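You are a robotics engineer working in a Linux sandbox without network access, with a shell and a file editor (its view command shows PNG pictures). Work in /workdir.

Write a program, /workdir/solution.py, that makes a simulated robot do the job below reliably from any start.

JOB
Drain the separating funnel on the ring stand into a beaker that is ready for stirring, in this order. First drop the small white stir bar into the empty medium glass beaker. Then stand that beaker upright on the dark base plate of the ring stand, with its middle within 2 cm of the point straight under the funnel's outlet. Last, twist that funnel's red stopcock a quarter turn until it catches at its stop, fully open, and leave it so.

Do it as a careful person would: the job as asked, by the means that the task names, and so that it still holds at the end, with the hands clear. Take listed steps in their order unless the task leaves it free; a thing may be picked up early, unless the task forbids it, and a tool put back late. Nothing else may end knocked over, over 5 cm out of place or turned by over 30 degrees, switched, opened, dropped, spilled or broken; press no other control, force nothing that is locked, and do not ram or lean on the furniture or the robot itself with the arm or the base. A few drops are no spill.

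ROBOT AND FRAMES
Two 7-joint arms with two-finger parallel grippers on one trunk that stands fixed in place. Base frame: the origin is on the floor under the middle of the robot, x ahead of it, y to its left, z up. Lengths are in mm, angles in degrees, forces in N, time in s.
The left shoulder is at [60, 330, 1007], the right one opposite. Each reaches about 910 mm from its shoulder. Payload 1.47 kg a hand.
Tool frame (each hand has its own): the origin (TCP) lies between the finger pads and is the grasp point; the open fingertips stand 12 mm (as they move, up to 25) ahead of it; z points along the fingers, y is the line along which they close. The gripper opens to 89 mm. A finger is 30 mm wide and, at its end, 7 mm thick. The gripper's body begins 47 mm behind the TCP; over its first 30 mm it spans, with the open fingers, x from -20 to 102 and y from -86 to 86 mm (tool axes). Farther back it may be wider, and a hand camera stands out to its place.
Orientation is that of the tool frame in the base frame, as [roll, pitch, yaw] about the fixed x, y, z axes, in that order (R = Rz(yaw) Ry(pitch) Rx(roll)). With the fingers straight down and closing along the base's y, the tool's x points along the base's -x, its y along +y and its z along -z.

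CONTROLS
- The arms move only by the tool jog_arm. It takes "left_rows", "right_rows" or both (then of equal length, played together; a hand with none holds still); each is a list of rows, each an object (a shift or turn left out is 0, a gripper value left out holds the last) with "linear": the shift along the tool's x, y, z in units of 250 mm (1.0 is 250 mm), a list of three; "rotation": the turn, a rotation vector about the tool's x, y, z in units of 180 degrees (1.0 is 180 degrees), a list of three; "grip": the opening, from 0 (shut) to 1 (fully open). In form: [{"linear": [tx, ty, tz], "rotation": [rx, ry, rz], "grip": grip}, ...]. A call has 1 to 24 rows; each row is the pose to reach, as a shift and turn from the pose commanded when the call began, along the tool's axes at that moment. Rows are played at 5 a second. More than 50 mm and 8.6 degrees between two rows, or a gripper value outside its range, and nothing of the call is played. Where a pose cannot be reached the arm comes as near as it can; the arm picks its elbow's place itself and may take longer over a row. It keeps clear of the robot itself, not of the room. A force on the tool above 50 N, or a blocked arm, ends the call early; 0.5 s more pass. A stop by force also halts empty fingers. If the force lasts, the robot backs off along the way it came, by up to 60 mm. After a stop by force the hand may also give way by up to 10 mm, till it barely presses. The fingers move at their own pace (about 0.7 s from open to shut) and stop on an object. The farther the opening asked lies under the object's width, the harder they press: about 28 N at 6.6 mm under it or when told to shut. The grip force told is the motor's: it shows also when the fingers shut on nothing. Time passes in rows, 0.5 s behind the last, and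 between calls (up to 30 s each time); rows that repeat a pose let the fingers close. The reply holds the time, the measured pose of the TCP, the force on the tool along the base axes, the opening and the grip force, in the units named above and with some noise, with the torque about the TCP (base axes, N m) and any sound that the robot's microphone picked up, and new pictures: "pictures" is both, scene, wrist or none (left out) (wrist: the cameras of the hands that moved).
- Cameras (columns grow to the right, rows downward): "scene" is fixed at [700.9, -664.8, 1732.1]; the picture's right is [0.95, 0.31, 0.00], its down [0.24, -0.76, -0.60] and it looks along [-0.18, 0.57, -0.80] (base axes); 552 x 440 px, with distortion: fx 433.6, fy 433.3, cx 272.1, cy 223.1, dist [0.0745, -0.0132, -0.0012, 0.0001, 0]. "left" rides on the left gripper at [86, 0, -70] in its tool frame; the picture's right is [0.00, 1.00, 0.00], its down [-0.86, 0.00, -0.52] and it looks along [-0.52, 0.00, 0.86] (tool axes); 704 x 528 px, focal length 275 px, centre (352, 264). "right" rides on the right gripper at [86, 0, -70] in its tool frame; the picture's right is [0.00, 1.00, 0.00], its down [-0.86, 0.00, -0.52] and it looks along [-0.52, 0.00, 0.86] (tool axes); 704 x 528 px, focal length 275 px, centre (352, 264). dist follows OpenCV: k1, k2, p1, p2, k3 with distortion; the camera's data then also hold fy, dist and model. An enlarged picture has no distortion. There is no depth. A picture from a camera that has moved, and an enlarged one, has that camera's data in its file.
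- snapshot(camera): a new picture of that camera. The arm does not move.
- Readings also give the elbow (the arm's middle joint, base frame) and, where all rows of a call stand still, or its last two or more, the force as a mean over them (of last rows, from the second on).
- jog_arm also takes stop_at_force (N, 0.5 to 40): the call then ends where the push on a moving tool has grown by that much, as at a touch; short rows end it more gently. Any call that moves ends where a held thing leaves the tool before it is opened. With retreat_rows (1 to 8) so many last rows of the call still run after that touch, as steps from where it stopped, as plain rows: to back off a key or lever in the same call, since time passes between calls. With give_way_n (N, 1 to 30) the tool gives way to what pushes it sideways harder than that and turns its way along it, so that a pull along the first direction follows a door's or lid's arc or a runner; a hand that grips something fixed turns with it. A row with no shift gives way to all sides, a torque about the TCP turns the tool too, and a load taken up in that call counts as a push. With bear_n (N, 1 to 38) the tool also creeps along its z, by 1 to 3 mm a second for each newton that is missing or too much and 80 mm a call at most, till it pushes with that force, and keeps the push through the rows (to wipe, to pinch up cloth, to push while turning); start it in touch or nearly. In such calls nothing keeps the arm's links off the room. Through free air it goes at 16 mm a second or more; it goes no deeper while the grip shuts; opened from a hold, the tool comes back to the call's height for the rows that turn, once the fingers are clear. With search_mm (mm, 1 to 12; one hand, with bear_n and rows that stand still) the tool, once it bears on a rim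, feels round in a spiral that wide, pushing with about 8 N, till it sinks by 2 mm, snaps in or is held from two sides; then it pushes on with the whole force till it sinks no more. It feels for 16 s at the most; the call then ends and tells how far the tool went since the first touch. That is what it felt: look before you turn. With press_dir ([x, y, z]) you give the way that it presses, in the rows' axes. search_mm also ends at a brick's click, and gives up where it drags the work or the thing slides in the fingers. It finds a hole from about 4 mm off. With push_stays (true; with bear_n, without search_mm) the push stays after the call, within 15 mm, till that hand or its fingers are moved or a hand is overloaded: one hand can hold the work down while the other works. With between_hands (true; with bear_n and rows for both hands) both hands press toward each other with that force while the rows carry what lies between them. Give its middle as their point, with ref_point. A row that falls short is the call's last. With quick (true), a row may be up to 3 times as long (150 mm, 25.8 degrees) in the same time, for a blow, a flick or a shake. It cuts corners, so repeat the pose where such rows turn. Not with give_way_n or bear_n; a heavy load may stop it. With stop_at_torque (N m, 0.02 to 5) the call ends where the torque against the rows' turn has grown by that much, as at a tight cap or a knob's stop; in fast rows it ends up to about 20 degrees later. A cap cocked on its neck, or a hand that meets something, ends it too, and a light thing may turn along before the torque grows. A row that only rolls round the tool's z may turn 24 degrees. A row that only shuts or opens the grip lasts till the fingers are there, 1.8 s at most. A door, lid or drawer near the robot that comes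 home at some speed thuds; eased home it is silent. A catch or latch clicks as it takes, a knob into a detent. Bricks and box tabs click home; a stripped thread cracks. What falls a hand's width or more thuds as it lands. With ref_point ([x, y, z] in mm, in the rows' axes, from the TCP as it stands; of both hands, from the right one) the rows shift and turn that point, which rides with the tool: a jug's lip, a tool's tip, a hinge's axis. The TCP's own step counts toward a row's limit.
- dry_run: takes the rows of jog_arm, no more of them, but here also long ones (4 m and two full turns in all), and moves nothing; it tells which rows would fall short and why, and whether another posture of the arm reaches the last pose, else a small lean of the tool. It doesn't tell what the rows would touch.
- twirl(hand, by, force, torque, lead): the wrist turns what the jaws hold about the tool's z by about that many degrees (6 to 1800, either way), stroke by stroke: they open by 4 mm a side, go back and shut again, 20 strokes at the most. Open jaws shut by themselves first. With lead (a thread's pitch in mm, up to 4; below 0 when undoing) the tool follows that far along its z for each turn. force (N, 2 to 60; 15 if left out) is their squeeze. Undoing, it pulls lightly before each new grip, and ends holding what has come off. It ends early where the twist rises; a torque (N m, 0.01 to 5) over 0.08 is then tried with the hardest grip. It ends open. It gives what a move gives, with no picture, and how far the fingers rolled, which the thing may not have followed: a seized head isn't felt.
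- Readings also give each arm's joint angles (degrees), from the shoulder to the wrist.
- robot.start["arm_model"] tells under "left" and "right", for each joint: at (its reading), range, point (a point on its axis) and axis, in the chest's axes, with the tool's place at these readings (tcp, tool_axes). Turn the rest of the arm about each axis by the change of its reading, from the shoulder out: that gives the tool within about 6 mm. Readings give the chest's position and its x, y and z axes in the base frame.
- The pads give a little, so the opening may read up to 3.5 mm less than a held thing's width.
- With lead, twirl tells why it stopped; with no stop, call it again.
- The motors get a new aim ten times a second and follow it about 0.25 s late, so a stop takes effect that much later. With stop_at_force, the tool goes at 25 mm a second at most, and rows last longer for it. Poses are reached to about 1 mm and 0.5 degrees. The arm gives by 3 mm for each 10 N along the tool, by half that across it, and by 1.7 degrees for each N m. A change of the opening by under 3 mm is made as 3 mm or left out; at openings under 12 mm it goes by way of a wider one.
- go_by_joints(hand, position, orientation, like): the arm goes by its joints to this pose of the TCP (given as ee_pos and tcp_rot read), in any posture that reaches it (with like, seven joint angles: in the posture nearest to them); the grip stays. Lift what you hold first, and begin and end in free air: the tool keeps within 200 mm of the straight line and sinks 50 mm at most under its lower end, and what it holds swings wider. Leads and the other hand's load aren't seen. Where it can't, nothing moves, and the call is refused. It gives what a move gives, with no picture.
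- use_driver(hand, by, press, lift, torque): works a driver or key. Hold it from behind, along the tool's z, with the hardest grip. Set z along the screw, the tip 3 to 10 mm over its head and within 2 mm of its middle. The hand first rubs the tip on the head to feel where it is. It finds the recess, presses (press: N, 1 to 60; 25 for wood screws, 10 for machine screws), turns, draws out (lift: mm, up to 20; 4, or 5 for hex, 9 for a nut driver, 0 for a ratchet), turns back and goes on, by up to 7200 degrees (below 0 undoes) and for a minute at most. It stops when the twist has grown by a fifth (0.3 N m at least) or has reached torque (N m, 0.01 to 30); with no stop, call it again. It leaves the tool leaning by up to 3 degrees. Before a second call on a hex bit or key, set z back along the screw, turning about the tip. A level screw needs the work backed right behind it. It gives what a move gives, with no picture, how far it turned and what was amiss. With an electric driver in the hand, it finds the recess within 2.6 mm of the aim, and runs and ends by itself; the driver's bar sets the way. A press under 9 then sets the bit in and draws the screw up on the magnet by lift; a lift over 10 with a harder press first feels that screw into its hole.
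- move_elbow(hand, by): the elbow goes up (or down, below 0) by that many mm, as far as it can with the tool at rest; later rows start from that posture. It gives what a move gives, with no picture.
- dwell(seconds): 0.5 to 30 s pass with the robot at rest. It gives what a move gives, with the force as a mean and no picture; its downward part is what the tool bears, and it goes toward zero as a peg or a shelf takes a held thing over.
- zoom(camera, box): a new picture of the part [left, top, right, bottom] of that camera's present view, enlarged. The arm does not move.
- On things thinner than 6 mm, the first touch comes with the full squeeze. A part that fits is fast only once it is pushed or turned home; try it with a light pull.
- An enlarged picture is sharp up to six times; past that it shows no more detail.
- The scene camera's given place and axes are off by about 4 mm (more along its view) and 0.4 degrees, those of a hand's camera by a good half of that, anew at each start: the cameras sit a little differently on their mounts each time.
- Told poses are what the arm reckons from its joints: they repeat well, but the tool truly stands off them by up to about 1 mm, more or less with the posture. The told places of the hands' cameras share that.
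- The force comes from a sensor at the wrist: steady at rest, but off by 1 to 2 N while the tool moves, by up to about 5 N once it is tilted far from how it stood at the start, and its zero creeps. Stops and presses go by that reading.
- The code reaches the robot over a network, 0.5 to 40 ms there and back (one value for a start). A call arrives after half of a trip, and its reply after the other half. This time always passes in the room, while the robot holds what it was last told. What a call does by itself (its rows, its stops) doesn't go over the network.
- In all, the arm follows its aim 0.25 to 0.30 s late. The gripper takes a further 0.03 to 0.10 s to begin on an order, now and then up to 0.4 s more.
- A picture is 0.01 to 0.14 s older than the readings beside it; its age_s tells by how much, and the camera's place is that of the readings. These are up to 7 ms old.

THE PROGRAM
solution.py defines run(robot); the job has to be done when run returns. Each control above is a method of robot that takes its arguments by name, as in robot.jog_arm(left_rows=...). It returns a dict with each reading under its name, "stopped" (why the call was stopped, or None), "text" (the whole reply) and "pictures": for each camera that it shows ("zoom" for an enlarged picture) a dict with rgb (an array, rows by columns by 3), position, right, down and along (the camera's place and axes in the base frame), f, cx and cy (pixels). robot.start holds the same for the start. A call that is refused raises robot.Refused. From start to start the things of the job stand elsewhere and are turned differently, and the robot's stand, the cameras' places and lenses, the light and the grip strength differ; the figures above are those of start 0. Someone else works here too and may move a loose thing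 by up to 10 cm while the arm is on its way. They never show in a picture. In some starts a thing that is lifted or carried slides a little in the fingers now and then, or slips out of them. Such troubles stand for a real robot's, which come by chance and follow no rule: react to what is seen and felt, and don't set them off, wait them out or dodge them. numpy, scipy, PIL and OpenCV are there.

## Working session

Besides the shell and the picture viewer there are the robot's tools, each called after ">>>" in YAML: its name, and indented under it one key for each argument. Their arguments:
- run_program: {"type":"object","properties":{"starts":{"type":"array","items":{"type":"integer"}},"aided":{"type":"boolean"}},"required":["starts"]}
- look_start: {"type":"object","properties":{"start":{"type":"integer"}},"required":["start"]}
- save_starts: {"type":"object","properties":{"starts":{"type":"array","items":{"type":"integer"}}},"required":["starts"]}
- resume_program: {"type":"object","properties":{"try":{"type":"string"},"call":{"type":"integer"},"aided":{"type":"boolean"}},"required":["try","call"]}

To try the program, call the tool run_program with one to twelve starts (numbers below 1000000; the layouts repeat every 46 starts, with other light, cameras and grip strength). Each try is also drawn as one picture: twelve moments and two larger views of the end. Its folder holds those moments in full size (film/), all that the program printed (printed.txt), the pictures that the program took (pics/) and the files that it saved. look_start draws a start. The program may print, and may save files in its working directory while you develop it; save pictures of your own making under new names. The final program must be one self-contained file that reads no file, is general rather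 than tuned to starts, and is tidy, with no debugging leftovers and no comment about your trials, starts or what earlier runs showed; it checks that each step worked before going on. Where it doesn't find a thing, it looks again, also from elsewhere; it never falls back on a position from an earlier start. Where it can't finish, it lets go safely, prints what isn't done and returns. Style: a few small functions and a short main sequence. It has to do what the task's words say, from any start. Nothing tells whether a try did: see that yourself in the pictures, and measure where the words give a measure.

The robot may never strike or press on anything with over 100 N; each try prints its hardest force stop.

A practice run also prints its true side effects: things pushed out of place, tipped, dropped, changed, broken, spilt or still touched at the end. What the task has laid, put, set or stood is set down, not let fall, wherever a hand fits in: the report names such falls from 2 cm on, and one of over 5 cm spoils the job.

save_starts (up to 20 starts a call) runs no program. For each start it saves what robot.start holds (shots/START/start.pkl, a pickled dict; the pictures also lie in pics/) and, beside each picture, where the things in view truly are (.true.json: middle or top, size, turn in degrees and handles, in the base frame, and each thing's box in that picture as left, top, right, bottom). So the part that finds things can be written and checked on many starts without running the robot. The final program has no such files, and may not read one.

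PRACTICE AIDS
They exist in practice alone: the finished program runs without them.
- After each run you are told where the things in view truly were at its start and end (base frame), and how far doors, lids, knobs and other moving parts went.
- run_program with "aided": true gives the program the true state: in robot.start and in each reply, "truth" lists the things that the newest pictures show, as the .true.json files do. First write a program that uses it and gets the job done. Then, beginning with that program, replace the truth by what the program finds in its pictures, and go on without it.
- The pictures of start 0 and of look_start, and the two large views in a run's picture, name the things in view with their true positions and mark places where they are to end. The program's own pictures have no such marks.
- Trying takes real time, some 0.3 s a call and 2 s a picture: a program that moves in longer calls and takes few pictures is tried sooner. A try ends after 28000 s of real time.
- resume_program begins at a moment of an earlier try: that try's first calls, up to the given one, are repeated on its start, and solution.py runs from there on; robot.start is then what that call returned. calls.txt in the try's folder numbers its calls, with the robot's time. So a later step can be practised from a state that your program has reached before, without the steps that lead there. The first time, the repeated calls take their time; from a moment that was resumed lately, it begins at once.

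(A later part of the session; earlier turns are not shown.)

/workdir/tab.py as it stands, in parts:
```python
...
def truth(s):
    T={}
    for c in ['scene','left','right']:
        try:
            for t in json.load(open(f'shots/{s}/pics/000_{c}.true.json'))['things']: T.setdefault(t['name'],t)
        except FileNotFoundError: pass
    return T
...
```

```bash
cd /workdir && ls && cat src/a_head.py
```

```text
body.py
dev.py
kin.py
lib0.py
mont.py
pics
runs
shots
solution.py
src
start0
tab.py
"""Drain a separating funnel into a beaker with a stir bar in it.

The right hand brings the beaker within the left hand's reach, the left hand lowers the stir
bar into it, and the right hand stands it under the funnel and opens the stopcock.
Lengths are in mm and angles in degrees.
"""
import cv2
import numpy as np
from scipy.spatial.transform import Rotation

UP = np.array([0., 0., 1.])
COUNTER = 900.                          # height of the worktop
PLATE_TOP, COCK_HEIGHT = 12., 184.      # base plate and stopcock axis, over the worktop
HANDLE_AHEAD, HANDLE_LENGTH = 20., 34.  # stopcock handle: before the funnel's axis, and its length
BEAKER_RADIUS, BEAKER_HEIGHT = 34.5, 94.
BAR_LENGTH, BAR_RADIUS = 30., 4.5
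FULL_OPENING = 89.
LANE = -108.                            # x of the free strip along the counter's front, from the funnel
CARRY = 26.                             # lift that clears the base plate and passes under the outlet

# Rounded boxes (low corner, high corner, rounding), from the counter under the funnel's outlet.
OBSTACLES = np.array([
    [-200, -900, 0, -150, 900, 6, 0],   # raised edge of the counter
    [-80, -70, 0, 140, 70, 12, 0],      # base plate
    [0, 0, 134, 0, 0, 184, 5],          # stem
    [-10, 0, 184, 10, 0, 225, 22],      # stopcock and cone
    [0, 0, 275, 0, 0, 345, 47],         # bulb
    [0, 0, 265, 115, 0, 265, 15],       # ring
    [115, 0, 0, 115, 0, 500, 8],        # rod
    [90, -300, 0, 90, -300, 130, 52],   # dispenser bottle
    [90, -300, 130, 90, -300, 280, 28],  # its head
    [-10, -300, 200, 90, -300, 200, 20],  # its spout
], float)
CLOTH = np.array([-113, 208, 0, 135, 455, 2, 0], float)

# Balls (centre in the tool frame, radius) that cover a gripper's body, camera and wrist.
HAND_BALLS = np.array([
    [0, 26, -72, 28], [0, -26, -72, 28], [0, 14, -115, 36], [0, -14, -115, 36], [-36, 0, -107, 30],
    [88, 0, -72, 20], [55, 0, -100, 12], [0, 0, -160, 41], [0, 0, -205, 45], [0, 0, -250, 46],
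], float)


class GiveUp(Exception):
    """A step cannot be finished."""


# ---------------------------------------------------------------- geometry

def heading(yaw):
    return np.array([np.cos(np.radians(yaw)), np.sin(np.radians(yaw)), 0.])


def bearing(vector):
    return np.degrees(np.arctan2(vector[1], vector[0]))


def span(a, b):
    """Distance seen from above."""
    return np.hypot(a[0] - b[0], a[1] - b[1])


def at_height(point, height):
    return np.array([point[0], point[1], COUNTER + height])


def tool_axes(yaw, tilt, roll=0.):
    """Fingers `tilt` from straight down toward `yaw`; camera behind (roll 0) or ahead (roll 180)."""
    return Rotation.from_euler("ZYZ", [yaw, 180 - tilt, roll], degrees=True).as_matrix()


def finger_reach(opening):
    """How far the fingertips stand ahead of the TCP."""
    return np.interp(opening, [22, 45, 71, 89], [25.2, 23.8, 18.8, 13.5])


def hand_balls(opening):
    """Balls that cover the whole hand at this opening."""
    tip, half = finger_reach(opening), opening / 2
    corners = [[x, s * y, tip - back, 0] for s in (1, -1) for x in (-15, 0, 15)
               for y, back in ((half, 0), (half + 7, 0), (half + 9, 12), (half + 13, 35))]
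    knuckles = [[0, s * (half / 2 + 42), tip - 75, 20] for s in (1, -1)]
    return np.vstack([corners, knuckles, HAND_BALLS])


def clearance(position, axes, balls, boxes):
    """Gap between each of the hand's balls and the nearest box."""
    centres = (position + balls[:, :3] @ axes.T)[:, None]
    outside = np.maximum(boxes[:, :3] - centres, centres - boxes[:, 3:6])
    gaps = np.linalg.norm(np.maximum(outside, 0), axis=2) + np.minimum(outside[..., :2].max(axis=2), 0) * (outside[..., 2] < 0)
    return (gaps - boxes[:, 6]).min(axis=1) - balls[:, 3]


def placed(boxes, origin):
    return np.atleast_2d(boxes) + np.r_[origin, origin, 0]


# ---------------------------------------------------------------- the arms

class Hand:
    """One arm with its gripper and camera."""

    STRETCH = 638.      # shoulder to wrist, a little short of straight

    def __init__(self, robot, side):
        self.robot, self.side, self.reply = robot, side, robot.start
        self.shoulder = np.add(robot.start["chest position"], robot.start["arm_model"][side]["point"][0])

    def read(self, name):
        return self.reply[f"{self.side}_{name}"]

    @property
    def position(self):
        return np.array(self.read("ee_pos"))

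    @property
    def axes(self):
        return Rotation.from_euler("xyz", self.read("tcp_rot"), degrees=True).as_matrix()

    @property
    def opening(self):
        return self.read("gripper_width")

    def reaches(self, position, axes):
        to_flange = position - 247 * axes[:, 2] - self.shoulder
        along = to_flange @ axes[:, 2]
        across = np.linalg.norm(to_flange - along * axes[:, 2])
        return np.hypot(along, across - 76) <= self.STRETCH

    def play(self, rows, **options):
        """Play rows; tell whether they ran to their end."""
        self.reply = self.robot.jog_arm(**{f"{self.side}_rows": rows}, **options)
        LOG(self, rows, options)
        return not self.reply["stopped"]

    def move(self, position, axes=None, step=40., opening=None, **options):
        """Go straight to a pose, `step` mm a row at most; tell whether nothing stopped it."""
        axes = self.axes if axes is None else axes
        grip = {} if opening is None else {"grip": opening / FULL_OPENING}
        while True:
            shift = self.axes.T @ (position - self.position)
            turn = Rotation.from_matrix(self.axes.T @ axes).as_rotvec(degrees=True)
            count = int(max(np.linalg.norm(shift) / step, np.linalg.norm(turn) / 8)) + 2
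            parts = np.minimum((np.arange(count)[:24] + .5) / (count - 1), 1)
            rows = [{"linear": (part * shift / 250).tolist(), "rotation": (part * turn / 180).tolist(), **grip}
                    for part in parts]
            if not self.play(rows, **options):
                return False
            if count <= 24:
                return True

    def touch(self, shift, force=3., step=1.4):
        """Creep along `shift`; tell whether something was touched."""
        return not self.move(self.position + shift, step=step, stop_at_force=force)

    def grip(self, opening):
        self.play([{"grip": opening / FULL_OPENING}])
        return self.opening

    def look(self):
        reply = self.robot.snapshot(camera=self.side)
        return KEEP(reply, reply["pictures"][self.side])

    def zoom(self, view, point, radius):
        """Enlarge the part of `view` that shows `radius` mm round a point."""
        height, width = view["rgb"].shape[:2]
        distance = max((point - view["position"]) @ view["along"], 1)
        half = np.array([width / height, 1]) * np.clip(view["f"] * radius / distance, height / 12, height / 2)
        middle = np.clip(project(view, point), half, (width, height) - half)
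        box = np.r_[middle - half, middle + half].round().astype(int).tolist()
        reply = self.robot.zoom(camera=self.side, box=box)
        return KEEP(reply, reply["pictures"]["zoom"])
```

```bash
cd /workdir && cat src/b_aided.py && cat src/c_job.py
```

```text
def project(view, points):
    """Pixels (column, row) of points in the base frame."""
    offset = points - view["position"]
    depth = np.maximum(offset @ view["along"], 1)
    return np.stack([view["cx"] + view["f"] * (offset @ view["right"]) / depth,
                     view["cy"] + view["f"] * (offset @ view["down"]) / depth], axis=-1)

TRUTH = {}
SEEN = []
TAG = ['']
def KEEP(reply, view):
    import pickle
    for t in reply.get('truth') or []: TRUTH[t['name']] = t
    SEEN.append(dict(tag=TAG[0], truth=reply.get('truth'), time=reply.get('time'), **{k: v for k, v in view.items() if k != 'rgb'}))
    pickle.dump(SEEN, open('seen.pkl', 'wb'))
    return view

def LOG(hand, rows, options):
    r = hand.reply
    print(f"  t={r['time']:.1f} {hand.side[0]} n={len(rows)} p={hand.read('ee_pos')} q={[round(a) for a in hand.read('joint angles')]} F={hand.read('ft_force')} T={hand.read('ft_torque')} w={hand.opening} {hand.read('finger_force')}", (r['stopped'] or '')[:150], [l for l in r['text'].split('\n') if 'sound' in l or 'hear' in l] or '')

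def true(name): return np.array(TRUTH[name]['centre'])

def find_stand(left, right):
    TAG[0] = 'stand'
    for hand, y in ((left, 200), (right, -200)):
        hand.move(np.array([400., y, 1230]), tool_axes(0, 40), opening=FULL_OPENING)
    for hand in (left, right):
        v = hand.look()
        hand.zoom(v, true('ring stand stopcock'), 40)
    return at_height(TRUTH['ring stand stopcock']['pivot'], 0)

def survey_beaker(right, stand):
    TAG[0] = 'beaker_survey'
    for y in (-340, -180):
        right.move(stand + [-170, y, 250], tool_axes(-15, 20))
        v = right.look()
    return spot_beaker(right, true('medium glass beaker'), v)

def spot_beaker(hand, near, v=None):
    TAG[0] = 'beaker_spot'
    v = v or hand.look()
    hand.zoom(v, at_height(near, 55), 85)
    return true('medium glass beaker') - 47 * UP

def survey_bar(left, stand):
    TAG[0] = 'bar_survey'
    left.move(stand + [-130, 210, 230], tool_axes(0, 25, 180))
    v = left.look()
    if 'magnetic stir bar' not in TRUTH: KEEP(left.robot.snapshot(camera='scene'), {})
    return spot_bar(left, true('magnetic stir bar'), v)

def spot_bar(left, near, v=None):
    TAG[0] = 'bar_spot'
    v = v or left.look()
    left.zoom(v, near, 45)
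    return true('magnetic stir bar'), TRUTH['magnetic stir bar']['yaw']

def bar_in_beaker(hand, beaker):
    TAG[0] = 'bar_in'
    v = hand.look()
    hand.zoom(v, beaker, 55)
    return span(true('magnetic stir bar'), beaker) < 30

def spot_handle(hand, near):
    TAG[0] = 'handle'
    v = hand.look()
    hand.zoom(v, near, 30)
    return np.array(TRUTH['ring stand stopcock']['handles'][0])


# ---------------------------------------------------------------- the beaker

def beaker_grasp(right, stand, beaker):
    """Pose that takes the beaker by its sides, the hand low enough to pass under the funnel."""
    boxes, balls = placed(OBSTACLES, stand), hand_balls(FULL_OPENING)
    options = []
    for turn in range(-45, 20, 5):
        axes = tool_axes(bearing(beaker - right.shoulder) + turn, 55)
        position = beaker + 66 * UP - 9 * axes[:, 2]
        if right.reaches(position, axes):
            room = min(clearance(position + shift, axes, balls, boxes[2:]).min()
                       for shift in (0, CARRY * UP, beaker_standoff(axes)))
            options.append((abs(turn + 20) + 3 * max(20 - room, 0), room, position, axes))
    if not options or min(options, key=lambda option: option[0])[1] < 3:
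        raise GiveUp("the beaker cannot be reached")
    return min(options, key=lambda option: option[0])[2:]


def beaker_standoff(axes):
    """Shift from the grasp to where the hand waits and looks."""
    return -95 * heading(bearing(axes[:, 2])) + 100 * UP


def take_beaker(right, stand, beaker):
    """Grip the beaker; return where it stood."""
    for _ in range(4):
        position, axes = beaker_grasp(right, stand, beaker)
        right.move(position + beaker_standoff(axes), axes, opening=FULL_OPENING)
        expected, beaker = beaker, spot_beaker(right, beaker)
        if span(beaker, expected) > 12:
            continue
        position, axes = beaker_grasp(right, stand, beaker)
        right.move(position - 70 * axes[:, 2], axes)
        if right.move(position, axes, step=5, stop_at_force=5) and 60 < right.grip(0) < 76:
            return beaker
        let_go_of_beaker(right)
    raise GiveUp("the beaker could not be gripped")


def let_go_of_beaker(right):
    right.grip(FULL_OPENING)
    position, axes = right.position, right.axes
    right.move(position - 70 * axes[:, 2], step=15)
    right.move(position + beaker_standoff(axes))


def carry_beaker(right, stand, beaker, goal):
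    """Take the beaker, carry it low by way of the lane and set it down; return where it then stands."""
    beaker = take_beaker(right, stand, beaker)
    hold = right.axes.T @ (beaker - right.position)
    lane = stand[0] + LANE
    held = True
    for x, y in (beaker[:2], (lane, beaker[1]), (lane, goal[1]), goal[:2]):
        foot = at_height((x, y), CARRY)
        axes = tool_axes(bearing(foot - right.shoulder) - 20, 55)
        held = held and right.move(foot - axes @ hold, axes, step=15) and right.opening > 60
    if held:
        right.touch((goal[2] - foot[2] - 8) * UP, force=4)
    beaker = at_height(right.position + right.axes @ hold, goal[2] - COUNTER)
    let_go_of_beaker(right)
    return spot_beaker(right, beaker)


def stand_beaker(right, stand, beaker, goal, tolerance):
    for _ in range(5):
        beaker = carry_beaker(right, stand, beaker, goal)
        if span(beaker, goal) <= tolerance:
            return beaker
    raise GiveUp("the beaker could not be set down where it belongs")


# ---------------------------------------------------------------- the stir bar

def drop_pose(left, beaker):
    """Steepest tool axes with which the left hand gets over the beaker."""
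    for tilt in range(0, 45, 3):
        axes = tool_axes(bearing(beaker - left.shoulder), tilt, 180)
        if left.reaches(beaker + (BEAKER_HEIGHT + 20) * UP - 25 * axes[:, 2], axes):
            return axes, tilt
    return None, 90


def meeting_place(left, stand, beaker, bar):
    """Where on the counter the beaker should wait for the bar."""
    places = [beaker] + [stand + [LANE, y, 0] for y in (-200, -160, -115, 120, 160)]
    def cost(place):
        crowded = max(130 - span(place, bar), 0) + 2 * max(150 - span(place, stand), 0) + 2 * max(150 - span(place, stand + [0, -300, 0]), 0)
        return max(drop_pose(left, place)[1], 15) + crowded + span(place, beaker) / 40
    return min(places, key=cost)


def bar_grasp(left, stand, beaker, bar, bar_yaw):
    """Best pinch of the bar: position, axes, opening, and whether it is square enough for the beaker."""
    boxes = np.vstack([placed(OBSTACLES, stand), placed([0, 0, 0, 0, 0, 80, 38], beaker)])
    cloth = placed(CLOTH, stand)
    if clearance(bar, np.eye(3), np.zeros((1, 4)), cloth)[0] > 8:
        boxes = np.vstack([boxes, cloth])
    outward = bearing(bar - left.shoulder)
    best = None
    for skew in range(0, 360, 10):
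        yaw = outward + (bar_yaw + skew - outward + 180) % 360 - 180
        if abs(yaw - outward) > 110:
            continue
        across = abs(np.sin(np.radians(skew)))
        opening = 2 * BAR_RADIUS + (BAR_LENGTH - 2 * BAR_RADIUS) * across + 13
        balls = hand_balls(opening)
        misfit = min(skew % 90, -skew % 90)
        for tilt in (0, 8, 15, 22, 30, 37, 44, 50):
            axes = tool_axes(yaw, tilt, 180)
            for aside in (0, -4, 4, -8, 8) if tilt < 10 else (0,):
                lowest = at_height(bar, 0) + aside * heading(yaw)
                toe = np.array([-np.interp(tilt, [0, 15, 40], [0, 6, 13]), 0, finger_reach(opening)])
                position = at_height(lowest - axes @ toe, 1 - (axes @ [-15, 0, toe[2]])[2])
                hover = position - 45 * axes[:, 2]
                if not (left.reaches(position, axes) and left.reaches(hover, axes)):
                    continue
                gaps = np.minimum(clearance(position, axes, balls, boxes), clearance(hover, axes, balls, boxes))
                fingers, body = gaps[balls[:, 3] == 0].min(), gaps[balls[:, 3] > 0].min()
                square = skew % 180 == 0 and tilt <= 15 and abs(aside) <= 4
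                cost = (40 * (not square) + 1.5 * misfit + 8 * across + .5 * tilt + abs(aside) + abs(yaw - outward) / 20
                        + 20 * max(4 - fingers, 0) + 4 * max(18 - body, 0))
                if fingers > 0 and body > 3 and (best is None or cost < best[0]):
                    best = cost, position, axes, opening, square
    if best is None:
        raise GiveUp("the stir bar cannot be reached")
    print('bar grasp', bar - stand, bar_yaw, 'cost', round(best[0], 1), 'yaw', round(bearing(best[2][:, 0])), 'tilt', round(np.degrees(np.arccos(min(1, -best[2][2, 2])))), best[3:])
    return best[1:]


def take_bar(left, stand, beaker, bar, bar_yaw):
    """Pinch the bar and lift it a little. Return None if it isn't held, else whether it is held squarely."""
    for _ in range(3):
        position, axes, opening, square = bar_grasp(left, stand, beaker, bar, bar_yaw)
        hover = position - 45 * axes[:, 2]
        left.move(hover, axes, opening=opening)
        expected = bar
        bar, bar_yaw = spot_bar(left, bar)
        if span(bar, expected) < 8:
            break
    position, axes, opening, square = bar_grasp(left, stand, beaker, bar, bar_yaw)
    left.move(position - 45 * axes[:, 2], axes, opening=opening)
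    left.move(position + 9 * UP, axes, step=15)
    left.touch(-13 * UP)
    left.move(left.position + 1 * UP)
    left.grip(0)
    left.move(left.position - 25 * axes[:, 2], step=8)
    if left.opening < 4:
        return None
    return square and left.opening < 12


def fetch_bar(left, stand, beaker):
    """Lay the pinched bar down where it can be gripped squarely."""
    place = stand + [-85, 135, 0]
    position, axes = left.position, left.axes
    tip = axes @ [0, 0, 25]
    left.move(at_height(place - tip, position[2] - COUNTER), step=15)
    left.touch(-35 * UP)
    left.grip(left.opening + 14)
    left.move(left.position - 45 * axes[:, 2], step=10)


def lower_bar_into(left, stand, beaker):
    axes, tilt = drop_pose(left, beaker)
    tip = 25 * axes[:, 2]
    side = np.sign(left.position[1] - beaker[1])
    sideways = tool_axes(-60, 10, 180)
    lane = stand[0] + LANE
    left.move(at_height((lane, left.position[1]), 55), step=20)
    left.move(at_height((lane, left.position[1]), 55), sideways, step=20)
    left.move(at_height((lane, beaker[1] + side * 170), 55), sideways, step=20)
    left.move(at_height((lane, beaker[1] + side * 130), 140), sideways, step=20)
    left.move(beaker + (BEAKER_HEIGHT + 20) * UP - tip, axes, step=20)
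    beaker = spot_beaker(left, beaker)
    depth = np.interp(tilt, [12, 30], [48, 24])
    mouth = beaker + BEAKER_HEIGHT * UP - depth / 2 * np.tan(np.radians(tilt)) * heading(bearing(axes[:, 0]))
    left.move(mouth - 15 * axes[:, 2] - tip)
    left.touch((15 + depth) * axes[:, 2], step=4)
    left.grip(17)
    left.move(mouth - 25 * axes[:, 2] - tip, step=15)
    return bar_in_beaker(left, beaker)


def put_bar_in(left, stand, beaker, bar, bar_yaw):
    for _ in range(6):
        square = take_bar(left, stand, beaker, bar, bar_yaw)
        if square:
            if lower_bar_into(left, stand, beaker):
                return
        elif square is not None:
            fetch_bar(left, stand, beaker)
        bar, bar_yaw = survey_bar(left, stand)
    raise GiveUp("the stir bar could not be put into the beaker")


# ---------------------------------------------------------------- the stopcock

def open_stopcock(right, stand, beaker):
    handle = stand + [-HANDLE_AHEAD, 0, COCK_HEIGHT]
    right.move(handle + [-150, -40, 20], tool_axes(0, 75))
    right.move(handle + [-110, 0, 0], tool_axes(0, 90))
    spot_handle(right, handle)
    right.move(handle + [-110, 0, 0], tool_axes(0, 90, 90), opening=22)
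    handle = spot_handle(right, handle)
    spot_beaker(right, beaker)
    right.move(handle + [-45, 0, 0])
    right.touch(np.array([23., 0, 0]), step=3)
    spot_beaker(right, beaker)
    right.grip(0)
    for k in range(8):
        right.play([{"rotation": [0, 0, a / 180]} for a in (2.5, 5, 7.5, 10)], stop_at_torque=.5)
    for k in range(7):
        if not right.play([{"rotation": [0, 0, a / 180]} for a in (1, 2, 3)], stop_at_torque=.4): break
        if abs(right.read('ft_torque')[0]) > .6: break
    right.grip(22)
    right.move(right.position + [-60, 0, 0], step=10)
    spot_handle(right, handle)
    spot_beaker(right, beaker)


def run(robot):
    left, right = Hand(robot, "left"), Hand(robot, "right")
    stand = find_stand(left, right)
    for yaw in (60, 170):
        left.move(stand + [-280, 230, 260], tool_axes(yaw, 0))
    beaker = survey_beaker(right, stand)
    bar, bar_yaw = survey_bar(left, stand)
    place = meeting_place(left, stand, beaker, bar)
    print('meeting', place - stand, drop_pose(left, place)[1])
    if place is not beaker:
        beaker = stand_beaker(right, stand, beaker, place, 15)
    right.move(stand + [-230, -330, 220], tool_axes(-15, 45))
    put_bar_in(left, stand, beaker, bar, bar_yaw)
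    left.move(stand + [-220, 0, 200])
    left.move(stand + [-230, 330, 230], tool_axes(0, 10, 180))
    beaker = stand_beaker(right, stand, beaker, stand + PLATE_TOP * UP, 10)
    open_stopcock(right, stand, beaker)
```

```bash
cd /workdir && cat tab.py dev.py lib0.py kin.py mont.py; cat src/x_cock.py
```

```text
import json,pickle,glob,numpy as np
def truth(s):
    T={}
    for c in ['scene','left','right']:
        try:
            for t in json.load(open(f'shots/{s}/pics/000_{c}.true.json'))['things']: T.setdefault(t['name'],t)
        except FileNotFoundError: pass
    return T
if __name__=='__main__':
  names=set()
  for s in range(60):
    T=truth(s); names|=set(T)
    d=pickle.load(open(f'shots/{s}/start.pkl','rb'))
    g=lambda n,k:T.get(n,{}).get(k)
    I=lambda v:None if v is None else [int(x) for x in v]
    print(s,'bar',I(g('magnetic stir bar','centre')),g('magnetic stir bar','yaw'),'bk',I(g('medium glass beaker','centre')),g('medium glass beaker','yaw'),'base',I(g('ring stand base','top')),g('ring stand base','yaw'),'hd',I(g('ring stand stopcock','handles')[0]),g('ring stand stopcock','axis'),'cam',I(d['pictures']['scene']['position']),I(d['chest position']))
  print(names)
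  for n in names: print(n,{str((truth(s).get(n,{}).get('size'),truth(s).get(n,{}).get('shut_open'))) for s in range(60)})
import json,cv2,numpy as np
from lib0 import project
def load(path):
    d=json.load(open(path[:-4]+'.json'))
    p={k:(np.array(v) if isinstance(v,list) else v) for k,v in d.items()}
    p['rgb']=cv2.imread(path)[:,:,::-1].copy(); return p
def ray(p,uv):
    d=p['along']+p['right']*(uv[0]-p['cx'])/p['f']+p['down']*(uv[1]-p['cy'])/p.get('fy',p['f']); return d/np.linalg.norm(d)
def onz(p,uv,z): d=ray(p,uv); return p['position']+d*(z-p['position'][2])/d[2]
def onx(p,uv,x): d=ray(p,uv); return p['position']+d*(x-p['position'][0])/d[0]
def tri(*obs):
    A=np.zeros((3,3));b=np.zeros(3)
    for p,uv in obs:
        d=ray(p,uv);M=np.eye(3)-np.outer(d,d);A+=M;b+=M@p['position']
    return np.linalg.solve(A,b)
def ortho(p,z,x0,x1,y0,y1,s=1.):
    X,Y=np.meshgrid(np.arange(x1,x0,-1/s),np.arange(y1,y0,-1/s),indexing='ij')
    uv=project(p,np.stack([X,Y,0*X+z],-1)).astype(np.float32)
    return cv2.remap(p['rgb'],uv[...,0]-.5,uv[...,1]-.5,cv2.INTER_LINEAR)
import numpy as np, cv2, pickle
from scipy.spatial.transform import Rotation as Rot

def tool_axes(yaw=0., tilt=0., roll=0.):
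    """tilt 0: fingers down, camera toward robot; tilt 90: fingers level along yaw, camera below"""
    down = np.diag([-1., 1., -1.])
    return Rot.from_euler('z', yaw, degrees=True).as_matrix() @ Rot.from_euler('y', -tilt, degrees=True).as_matrix() @ down @ Rot.from_euler('z', roll, degrees=True).as_matrix()

class Arm:
    def __init__(s, robot, side, st):
        s.robot, s.side, s.st = robot, side, st
    def get(s, k): return s.st['r'][f'{s.side}_{k}']
    @property
    def p(s): return np.array(s.get('ee_pos'))
    @property
    def R(s): return Rot.from_euler('xyz', s.get('tcp_rot'), degrees=True).as_matrix()
    def jog(s, rows, **kw):
        r = s.robot.jog_arm(**{s.side + '_rows': rows}, **kw); s.st['r'] = r
        if r['stopped']: print('STOPPED', r['stopped'])
        return r
    def move(s, p=None, R=None, grip=None, step=40., turn=8., **kw):
        p = s.p if p is None else np.array(p, float); R = s.R if R is None else R
        while True:
            d = s.R.T @ (p - s.p); w = Rot.from_matrix(s.R.T @ R).as_rotvec(degrees=True)
            n = max(1, int(np.ceil(max(np.linalg.norm(d) / step, np.linalg.norm(w) / turn))))
            rows = [dict(linear=list(d * k / n / 250), rotation=list(w * k / n / 180)) for k in range(1, min(n, 23) + 1)]
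            rows.append(dict(rows[-1]))
            if grip is not None:
                for r in rows: r['grip'] = grip
            r = s.jog(rows, **kw)
            if n <= 23 or r['stopped']: break
        print(s.side, 'at', s.p, 'err', np.round(s.p - p, 1), np.round(Rot.from_matrix(s.R.T @ R).magnitude() * 57.3, 1), s.get('joint angles'), s.get('ft_force'))
        return r
    def grip(s, g):
        r = s.jog([dict(grip=g)]); print('grip', s.get('gripper_width'), s.get('finger_force')); return r
    def byj(s, p, R, like=None):
        kw = dict(like=[float(x) for x in like]) if like is not None else {}
        r = s.robot.go_by_joints(hand=s.side, position=[float(x) for x in p], orientation=list(Rot.from_matrix(R).as_euler('xyz', degrees=True)), **kw); s.st['r'] = r
        print(s.side, 'byj', r['stopped'], s.p, s.get('joint angles')); return r

def project(pic, P):
    d = np.asarray(P, float) - pic['position']
    z = d @ pic['along']; x = d @ pic['right'] / z; y = d @ pic['down'] / z
    if 'dist' in pic and pic['dist'] is not None:
        k1, k2, p1, p2, k3 = pic['dist']; r2 = x*x + y*y; g = 1 + k1*r2 + k2*r2**2 + k3*r2**3
        x, y = x*g + 2*p1*x*y + p2*(r2 + 2*x*x), y*g + p1*(r2 + 2*y*y) + 2*p2*x*y
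    return np.stack([pic['cx'] + pic['f'] * x, pic['cy'] + pic.get('fy', pic['f']) * y], -1)

def zoom_at(robot, cam, pic, P, half):
    u, v = project(pic, P); H, W = pic['rgb'].shape[:2]
    hw, hh = half, half * H / W
    u = np.clip(u, hw, W - hw); v = np.clip(v, hh, H - hh)
    return robot.zoom(camera=cam, box=[int(u - hw), int(v - hh), int(u + hw), int(v + hh)])['pictures']['zoom']
import pickle,numpy as np
from scipy.spatial.transform import Rotation as Rot
from scipy.optimize import least_squares
from lib0 import tool_axes
S=pickle.load(open('shots/0/start.pkl','rb'))
def fk(m,q,pts=False):
    R=np.eye(3);t=np.array([0,0,1007.]);P=[]
    for a,p,d in zip(m['axis'],m['point'],np.radians(np.subtract(q,m['at']))):
        P.append(R@p+t)
        J=Rot.from_rotvec(np.array(a)/np.linalg.norm(a)*d).as_matrix()
        t=t+R@(p-J@p);R=R@J
    out=(R@m['tcp']+t,R@np.array(m['tool_axes']).T)
    return out+(np.array(P),) if pts else out
def ik(side,p,R,q0,w=(0,0,1,0,0,0,0)):
    m=S['arm_model'][side];lo,hi=np.array(m['range']).T
    def f(q):
        a,B=fk(m,q);return np.r_[a-p,Rot.from_matrix(B@R.T).as_rotvec()*300,0.003*(np.array(w)+.01)*(q-q0)]
    r=least_squares(f,np.clip(q0,lo+3,hi-3),bounds=(lo+2,hi-2));return r.x,np.linalg.norm(r.fun[:6])
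if __name__=='__main__':
    np.set_printoptions(precision=0,suppress=True,linewidth=200)
    m=S['arm_model']['right']
    print(fk(m,[57.9,-2.8,-21.3,114.4,-86.8,34.9,-80.8]))
    print(fk(m,np.zeros(7),True))
    for name,tilt,roll in (('D',55,0),('H',75,180)):
      for p in [(585,-288),(655,-408),(836,-73),(790,70),(690,-30),(582,-142),(682,-42)]:
        rad=np.degrees(np.arctan2(p[1]+330,p[0]-60))
        for off in (-15,0):
          for q0 in ([rad,0,0,90,0,0,-160 if roll==0 else 0],[rad,0,0,90,-90,30,-90 if roll==0 else 90]):
            q,e=ik('right',np.array([*p,970.]),tool_axes(rad+off,tilt,roll),np.array(q0,float),w=(0,0,1,0,1,0,0))
            P=fk(m,q,True)[2]
            print(name,p,off,q,round(e,1),'elbow',P[3],'wrist',P[5])
import sys,cv2,numpy as np
def mont(files,out,cols=3,scale=1.0):
    ims=[cv2.imread(f) if isinstance(f,str) else f for f in files]
    h=max(i.shape[0] for i in ims); w=max(i.shape[1] for i in ims)
    o=[]
    for f,i in zip(files,ims):
        c=np.zeros((h,w,3),np.uint8); c[:i.shape[0],:i.shape[1]]=i
        if isinstance(f,str): cv2.putText(c,'/'.join(f.split('/')[-3::2]),(3,14),0,0.5,(0,255,255),1)
        o.append(c)
    while len(o)%cols: o.append(np.zeros((h,w,3),np.uint8))
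    m=np.vstack([np.hstack(o[k:k+cols]) for k in range(0,len(o),cols)])
    if scale!=1: m=cv2.resize(m,None,fx=scale,fy=scale,interpolation=cv2.INTER_AREA)
    cv2.imwrite(out,m)
if __name__=='__main__':
    mont(sys.argv[4:],sys.argv[1],int(sys.argv[2]),float(sys.argv[3]))
def run(robot):
    right = Hand(robot, "right")
    right.shoulder = None
    def state(tag):
        r = robot.snapshot(camera='right')
        print(tag, [(t['name'][:14], t.get('centre'), t.get('tilt'), t.get('yaw'), t.get('now')) for t in r['truth'] if t['name'][:3] in ('sep',) or 'stopcock' in t['name']])
        return np.array([t for t in r['truth'] if 'stopcock' in t['name']][0]['handles'][0])
    for depth, dy, dz in EXP:
        right.move(np.array([640., 70, 1084]), tool_axes(0, 90, 90), opening=22)
        handle = state(f'=== {depth} {dy} {dz}')
        right.move(handle + [-45, dy, dz]); right.move(handle + [-25 + depth, dy, dz], step=3)
        right.grip(0); state('gripped')
        right.play([{"rotation": [0, 0, a / 180]} for a in np.arange(4, 81, 4)], stop_at_torque=.5); print(right.reply['text'][:150].replace('\n', '|'))
        right.play([{"rotation": [0, 0, a / 180]} for a in np.arange(1, 25, 1)], stop_at_torque=.25); print([l for l in right.reply['text'].split('\n') if not l.startswith(('left', 'right_', 'chest'))], right.read('tcp_rot'), [k for k in right.reply if not k.startswith(('left', 'right_', 'chest'))])
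        state('turned')
        p = right.position; A = right.axes
        right.grip(22); state('released')
        right.grip(0)
        right.play([{"rotation": [0, 0, -a / 180]} for a in np.arange(4, 81, 4)]); right.play([{"rotation": [0, 0, -a / 180]} for a in np.arange(1, 25, 1)], stop_at_torque=.25)
        right.grip(22); right.move(right.position - [50, 0, 0])
EXP = [(2, 0, 0), (6.5, 0, 0), (2, 2, 0), (2, 0, -2), (2, -2, 2)]
```

View /workdir/runs/008_start5/film.png

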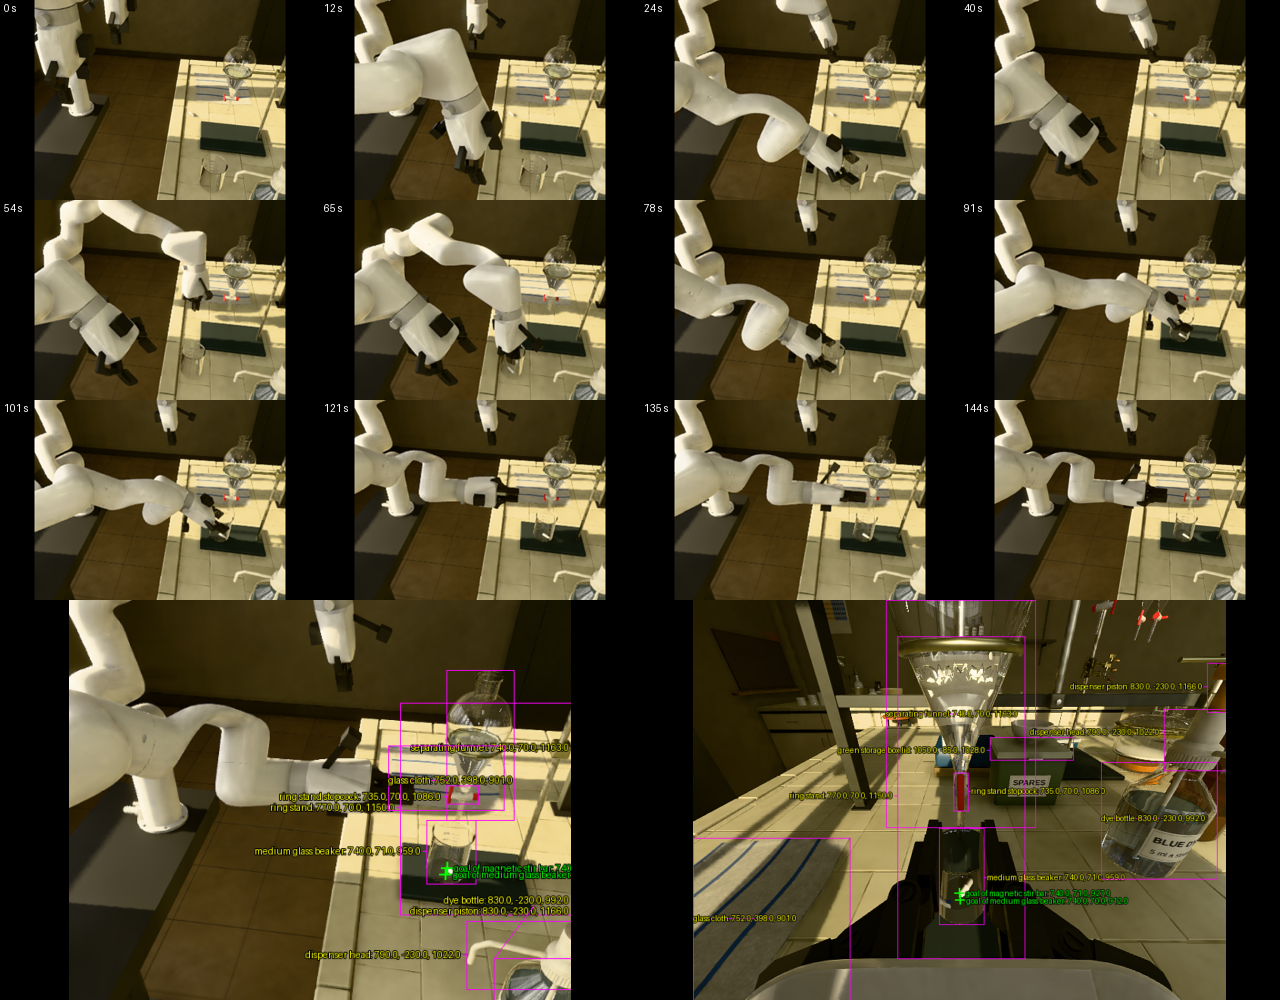

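```bash
cd /workdir && ls runs runs/008_start5 runs/008_start5/pics | head -120; python3 - <<'E'
from tab import truth
import numpy as np
for s in range(46):
    T=truth(s); p=np.array(T['ring stand stopcock']['pivot'])
    b=T.get('magnetic stir bar'); k=T.get('medium glass beaker')
    print(s,p[:2].astype(int),'bar',b and ((np.array(b['centre'])-p)[:2].round().astype(int),round(b['yaw'])),'bk',k and (np.array(k['centre'])-p)[:2].round().astype(int))
E
```

```text
runs:
002_start1
005_start0
006_start0
007_start5
008_start5
009_start5

runs/008_start5:
calls.txt
film
film.png
pics
printed.txt
seen.pkl
solution.py

runs/008_start5/pics:
000_left.json
000_left.png
000_right.json
000_right.png
000_scene.json
000_scene.png
003_left.json
003_left.png
004_zoom.json
004_zoom.png
005_right.json
005_right.png
006_zoom.json
006_zoom.png
012_right.json
012_right.png
014_right.json
014_right.png
015_zoom.json
015_zoom.png
017_left.json
017_left.png
018_zoom.json
018_zoom.png
021_right.json
021_right.png
022_zoom.json
022_zoom.png
037_right.json
037_right.png
038_zoom.json
038_zoom.png
042_left.json
042_left.png
043_zoom.json
043_zoom.png
058_left.json
058_left.png
059_zoom.json
059_zoom.png
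065_left.json
065_left.png
066_zoom.json
066_zoom.png
071_right.json
071_right.png
072_zoom.json
072_zoom.png
087_right.json
087_right.png
088_zoom.json
088_zoom.png
090_right.json
090_right.png
091_zoom.json
091_zoom.png
107_right.json
107_right.png
108_zoom.json
108_zoom.png
111_right.json
111_right.png
112_zoom.json
112_zoom.png
115_right.json
115_right.png
116_zoom.json
116_zoom.png
117_right.json
117_right.png
118_zoom.json
118_zoom.png
121_right.json
121_right.png
122_zoom.json
122_zoom.png
141_right.json
141_right.png
142_zoom.json
142_zoom.png
143_right.json
143_right.png
144_zoom.json
144_zoom.png
0 [740 -30] bar (array([-137,   77]), -82) bk [ -85 -378]
1 [690  20] bar (array([-63, 189]), 135) bk [ -24 -172]
2 [690  20] bar (array([-106,  187]), 94) bk [ -78 -234]
3 [740  20] bar (array([-22,  98]), -152) bk [ -62 -402]
4 [740  70] bar (array([ 69, 105]), 129) bk [ -32 -190]
5 [740  70] bar (array([-118,  114]), -42) bk [ -45 -201]
6 [790  20] bar (array([-133,   59]), -27) bk [ -19 -164]
7 [740  20] bar (array([-124,   98]), -139) bk [ -85 -262]
8 [790  20] bar (array([-139,  345]), -76) bk [-110 -204]
9 [740  20] bar (array([-122,  176]), -110) bk [-101 -313]
10 [740  20] bar (array([-72, 182]), -28) bk [ -96 -136]
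11 [790  20] bar (array([106, 163]), -130) bk [ -34 -156]
12 [740  70] bar (array([-36, 137]), -41) bk [ -88 -330]
13 [740  70] bar (array([-131,  198]), -68) bk [   2 -144]
14 [740  20] bar (array([-120,   98]), 54) bk [ -88 -324]
15 [690  20] bar (array([-124,   49]), 159) bk [  17 -175]
16 [740  20] bar (array([138,  99]), 93) bk [ -53 -222]
17 [790  70] bar (array([107, 143]), -59) bk [  46 -143]
18 [740  20] bar (array([-29, 103]), -136) bk [-105 -365]
19 [740  20] bar (array([-83, 186]), -72) bk [  43 -169]
20 [740  70] bar (array([-62, 158]), 4) bk [-109 -197]
21 [740  20] bar (array([ 10, 155]), 139) bk [  29 -152]
22 [790  20] bar (array([-129,  324]), -98) bk [ -98 -297]
23 [740 -30] bar (array([-44, 175]), 172) bk [  12 -161]
24 [740  20] bar (array([ 78, 184]), 161) bk [-116 -355]
25 [740 -30] bar (array([-87, 102]), 146) bk [  33 -154]
26 [740  70] bar (array([141, 134]), 45) bk [-113 -146]
27 [740  20] bar (array([ 69, 113]), 87) bk [  31 -156]
28 [740  20] bar (array([-134,  341]), 125) bk [   3 -153]
29 [740  70] bar (array([-133,  319]), -31) bk [-113 -198]
30 [690 -30] bar (array([-115,   82]), 109) bk [   6 -166]
31 [740  20] bar (array([-109,  -86]), 53) bk [  37 -156]
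32 [740 -30] bar (array([-44, 133]), 108) bk [-103 -305]
33 [740  20] bar (array([-116,  163]), 61) bk [ -65 -251]
34 [690  20] bar (array([-134,  179]), -67) bk [ -91 -223]
35 [690  20] bar (array([ 45, 136]), 137) bk [ -65 -369]
36 [790  20] bar (array([-134,  -27]), 38) bk [ -51 -164]
37 [790 -30] bar (array([-119,   -4]), 57) bk [ -68 -182]
38 [740  20] bar (array([-111,   38]), -170) bk [ -86 -298]
39 [790  70] bar (array([-120,   17]), -16) bk [ -38 -155]
40 [740 -30] bar (array([-138,  128]), -63) bk [ -72 -210]
41 [740  20] bar (array([104, 179]), 144) bk [-111 -269]
42 [690  70] bar (array([ 67, 100]), -33) bk [ -36 -382]
43 [740  70] bar (array([ 59, 158]), -98) bk [  -1 -178]
44 [690  20] bar (array([-136,  151]), -121) bk [-105 -308]
45 [690  20] bar (array([125, 158]), 14) bk [ -99 -132]
```

```bash
cd /workdir && P=runs/008_start5/pics && python3 mont.py /tmp/m.png 3 0.75 $P/005_right.png $P/006_zoom.png $P/012_right.png $P/015_zoom.png $P/021_right.png $P/022_zoom.png $P/058_left.png $P/059_zoom.png $P/088_zoom.png
```

```text
(no output)
```

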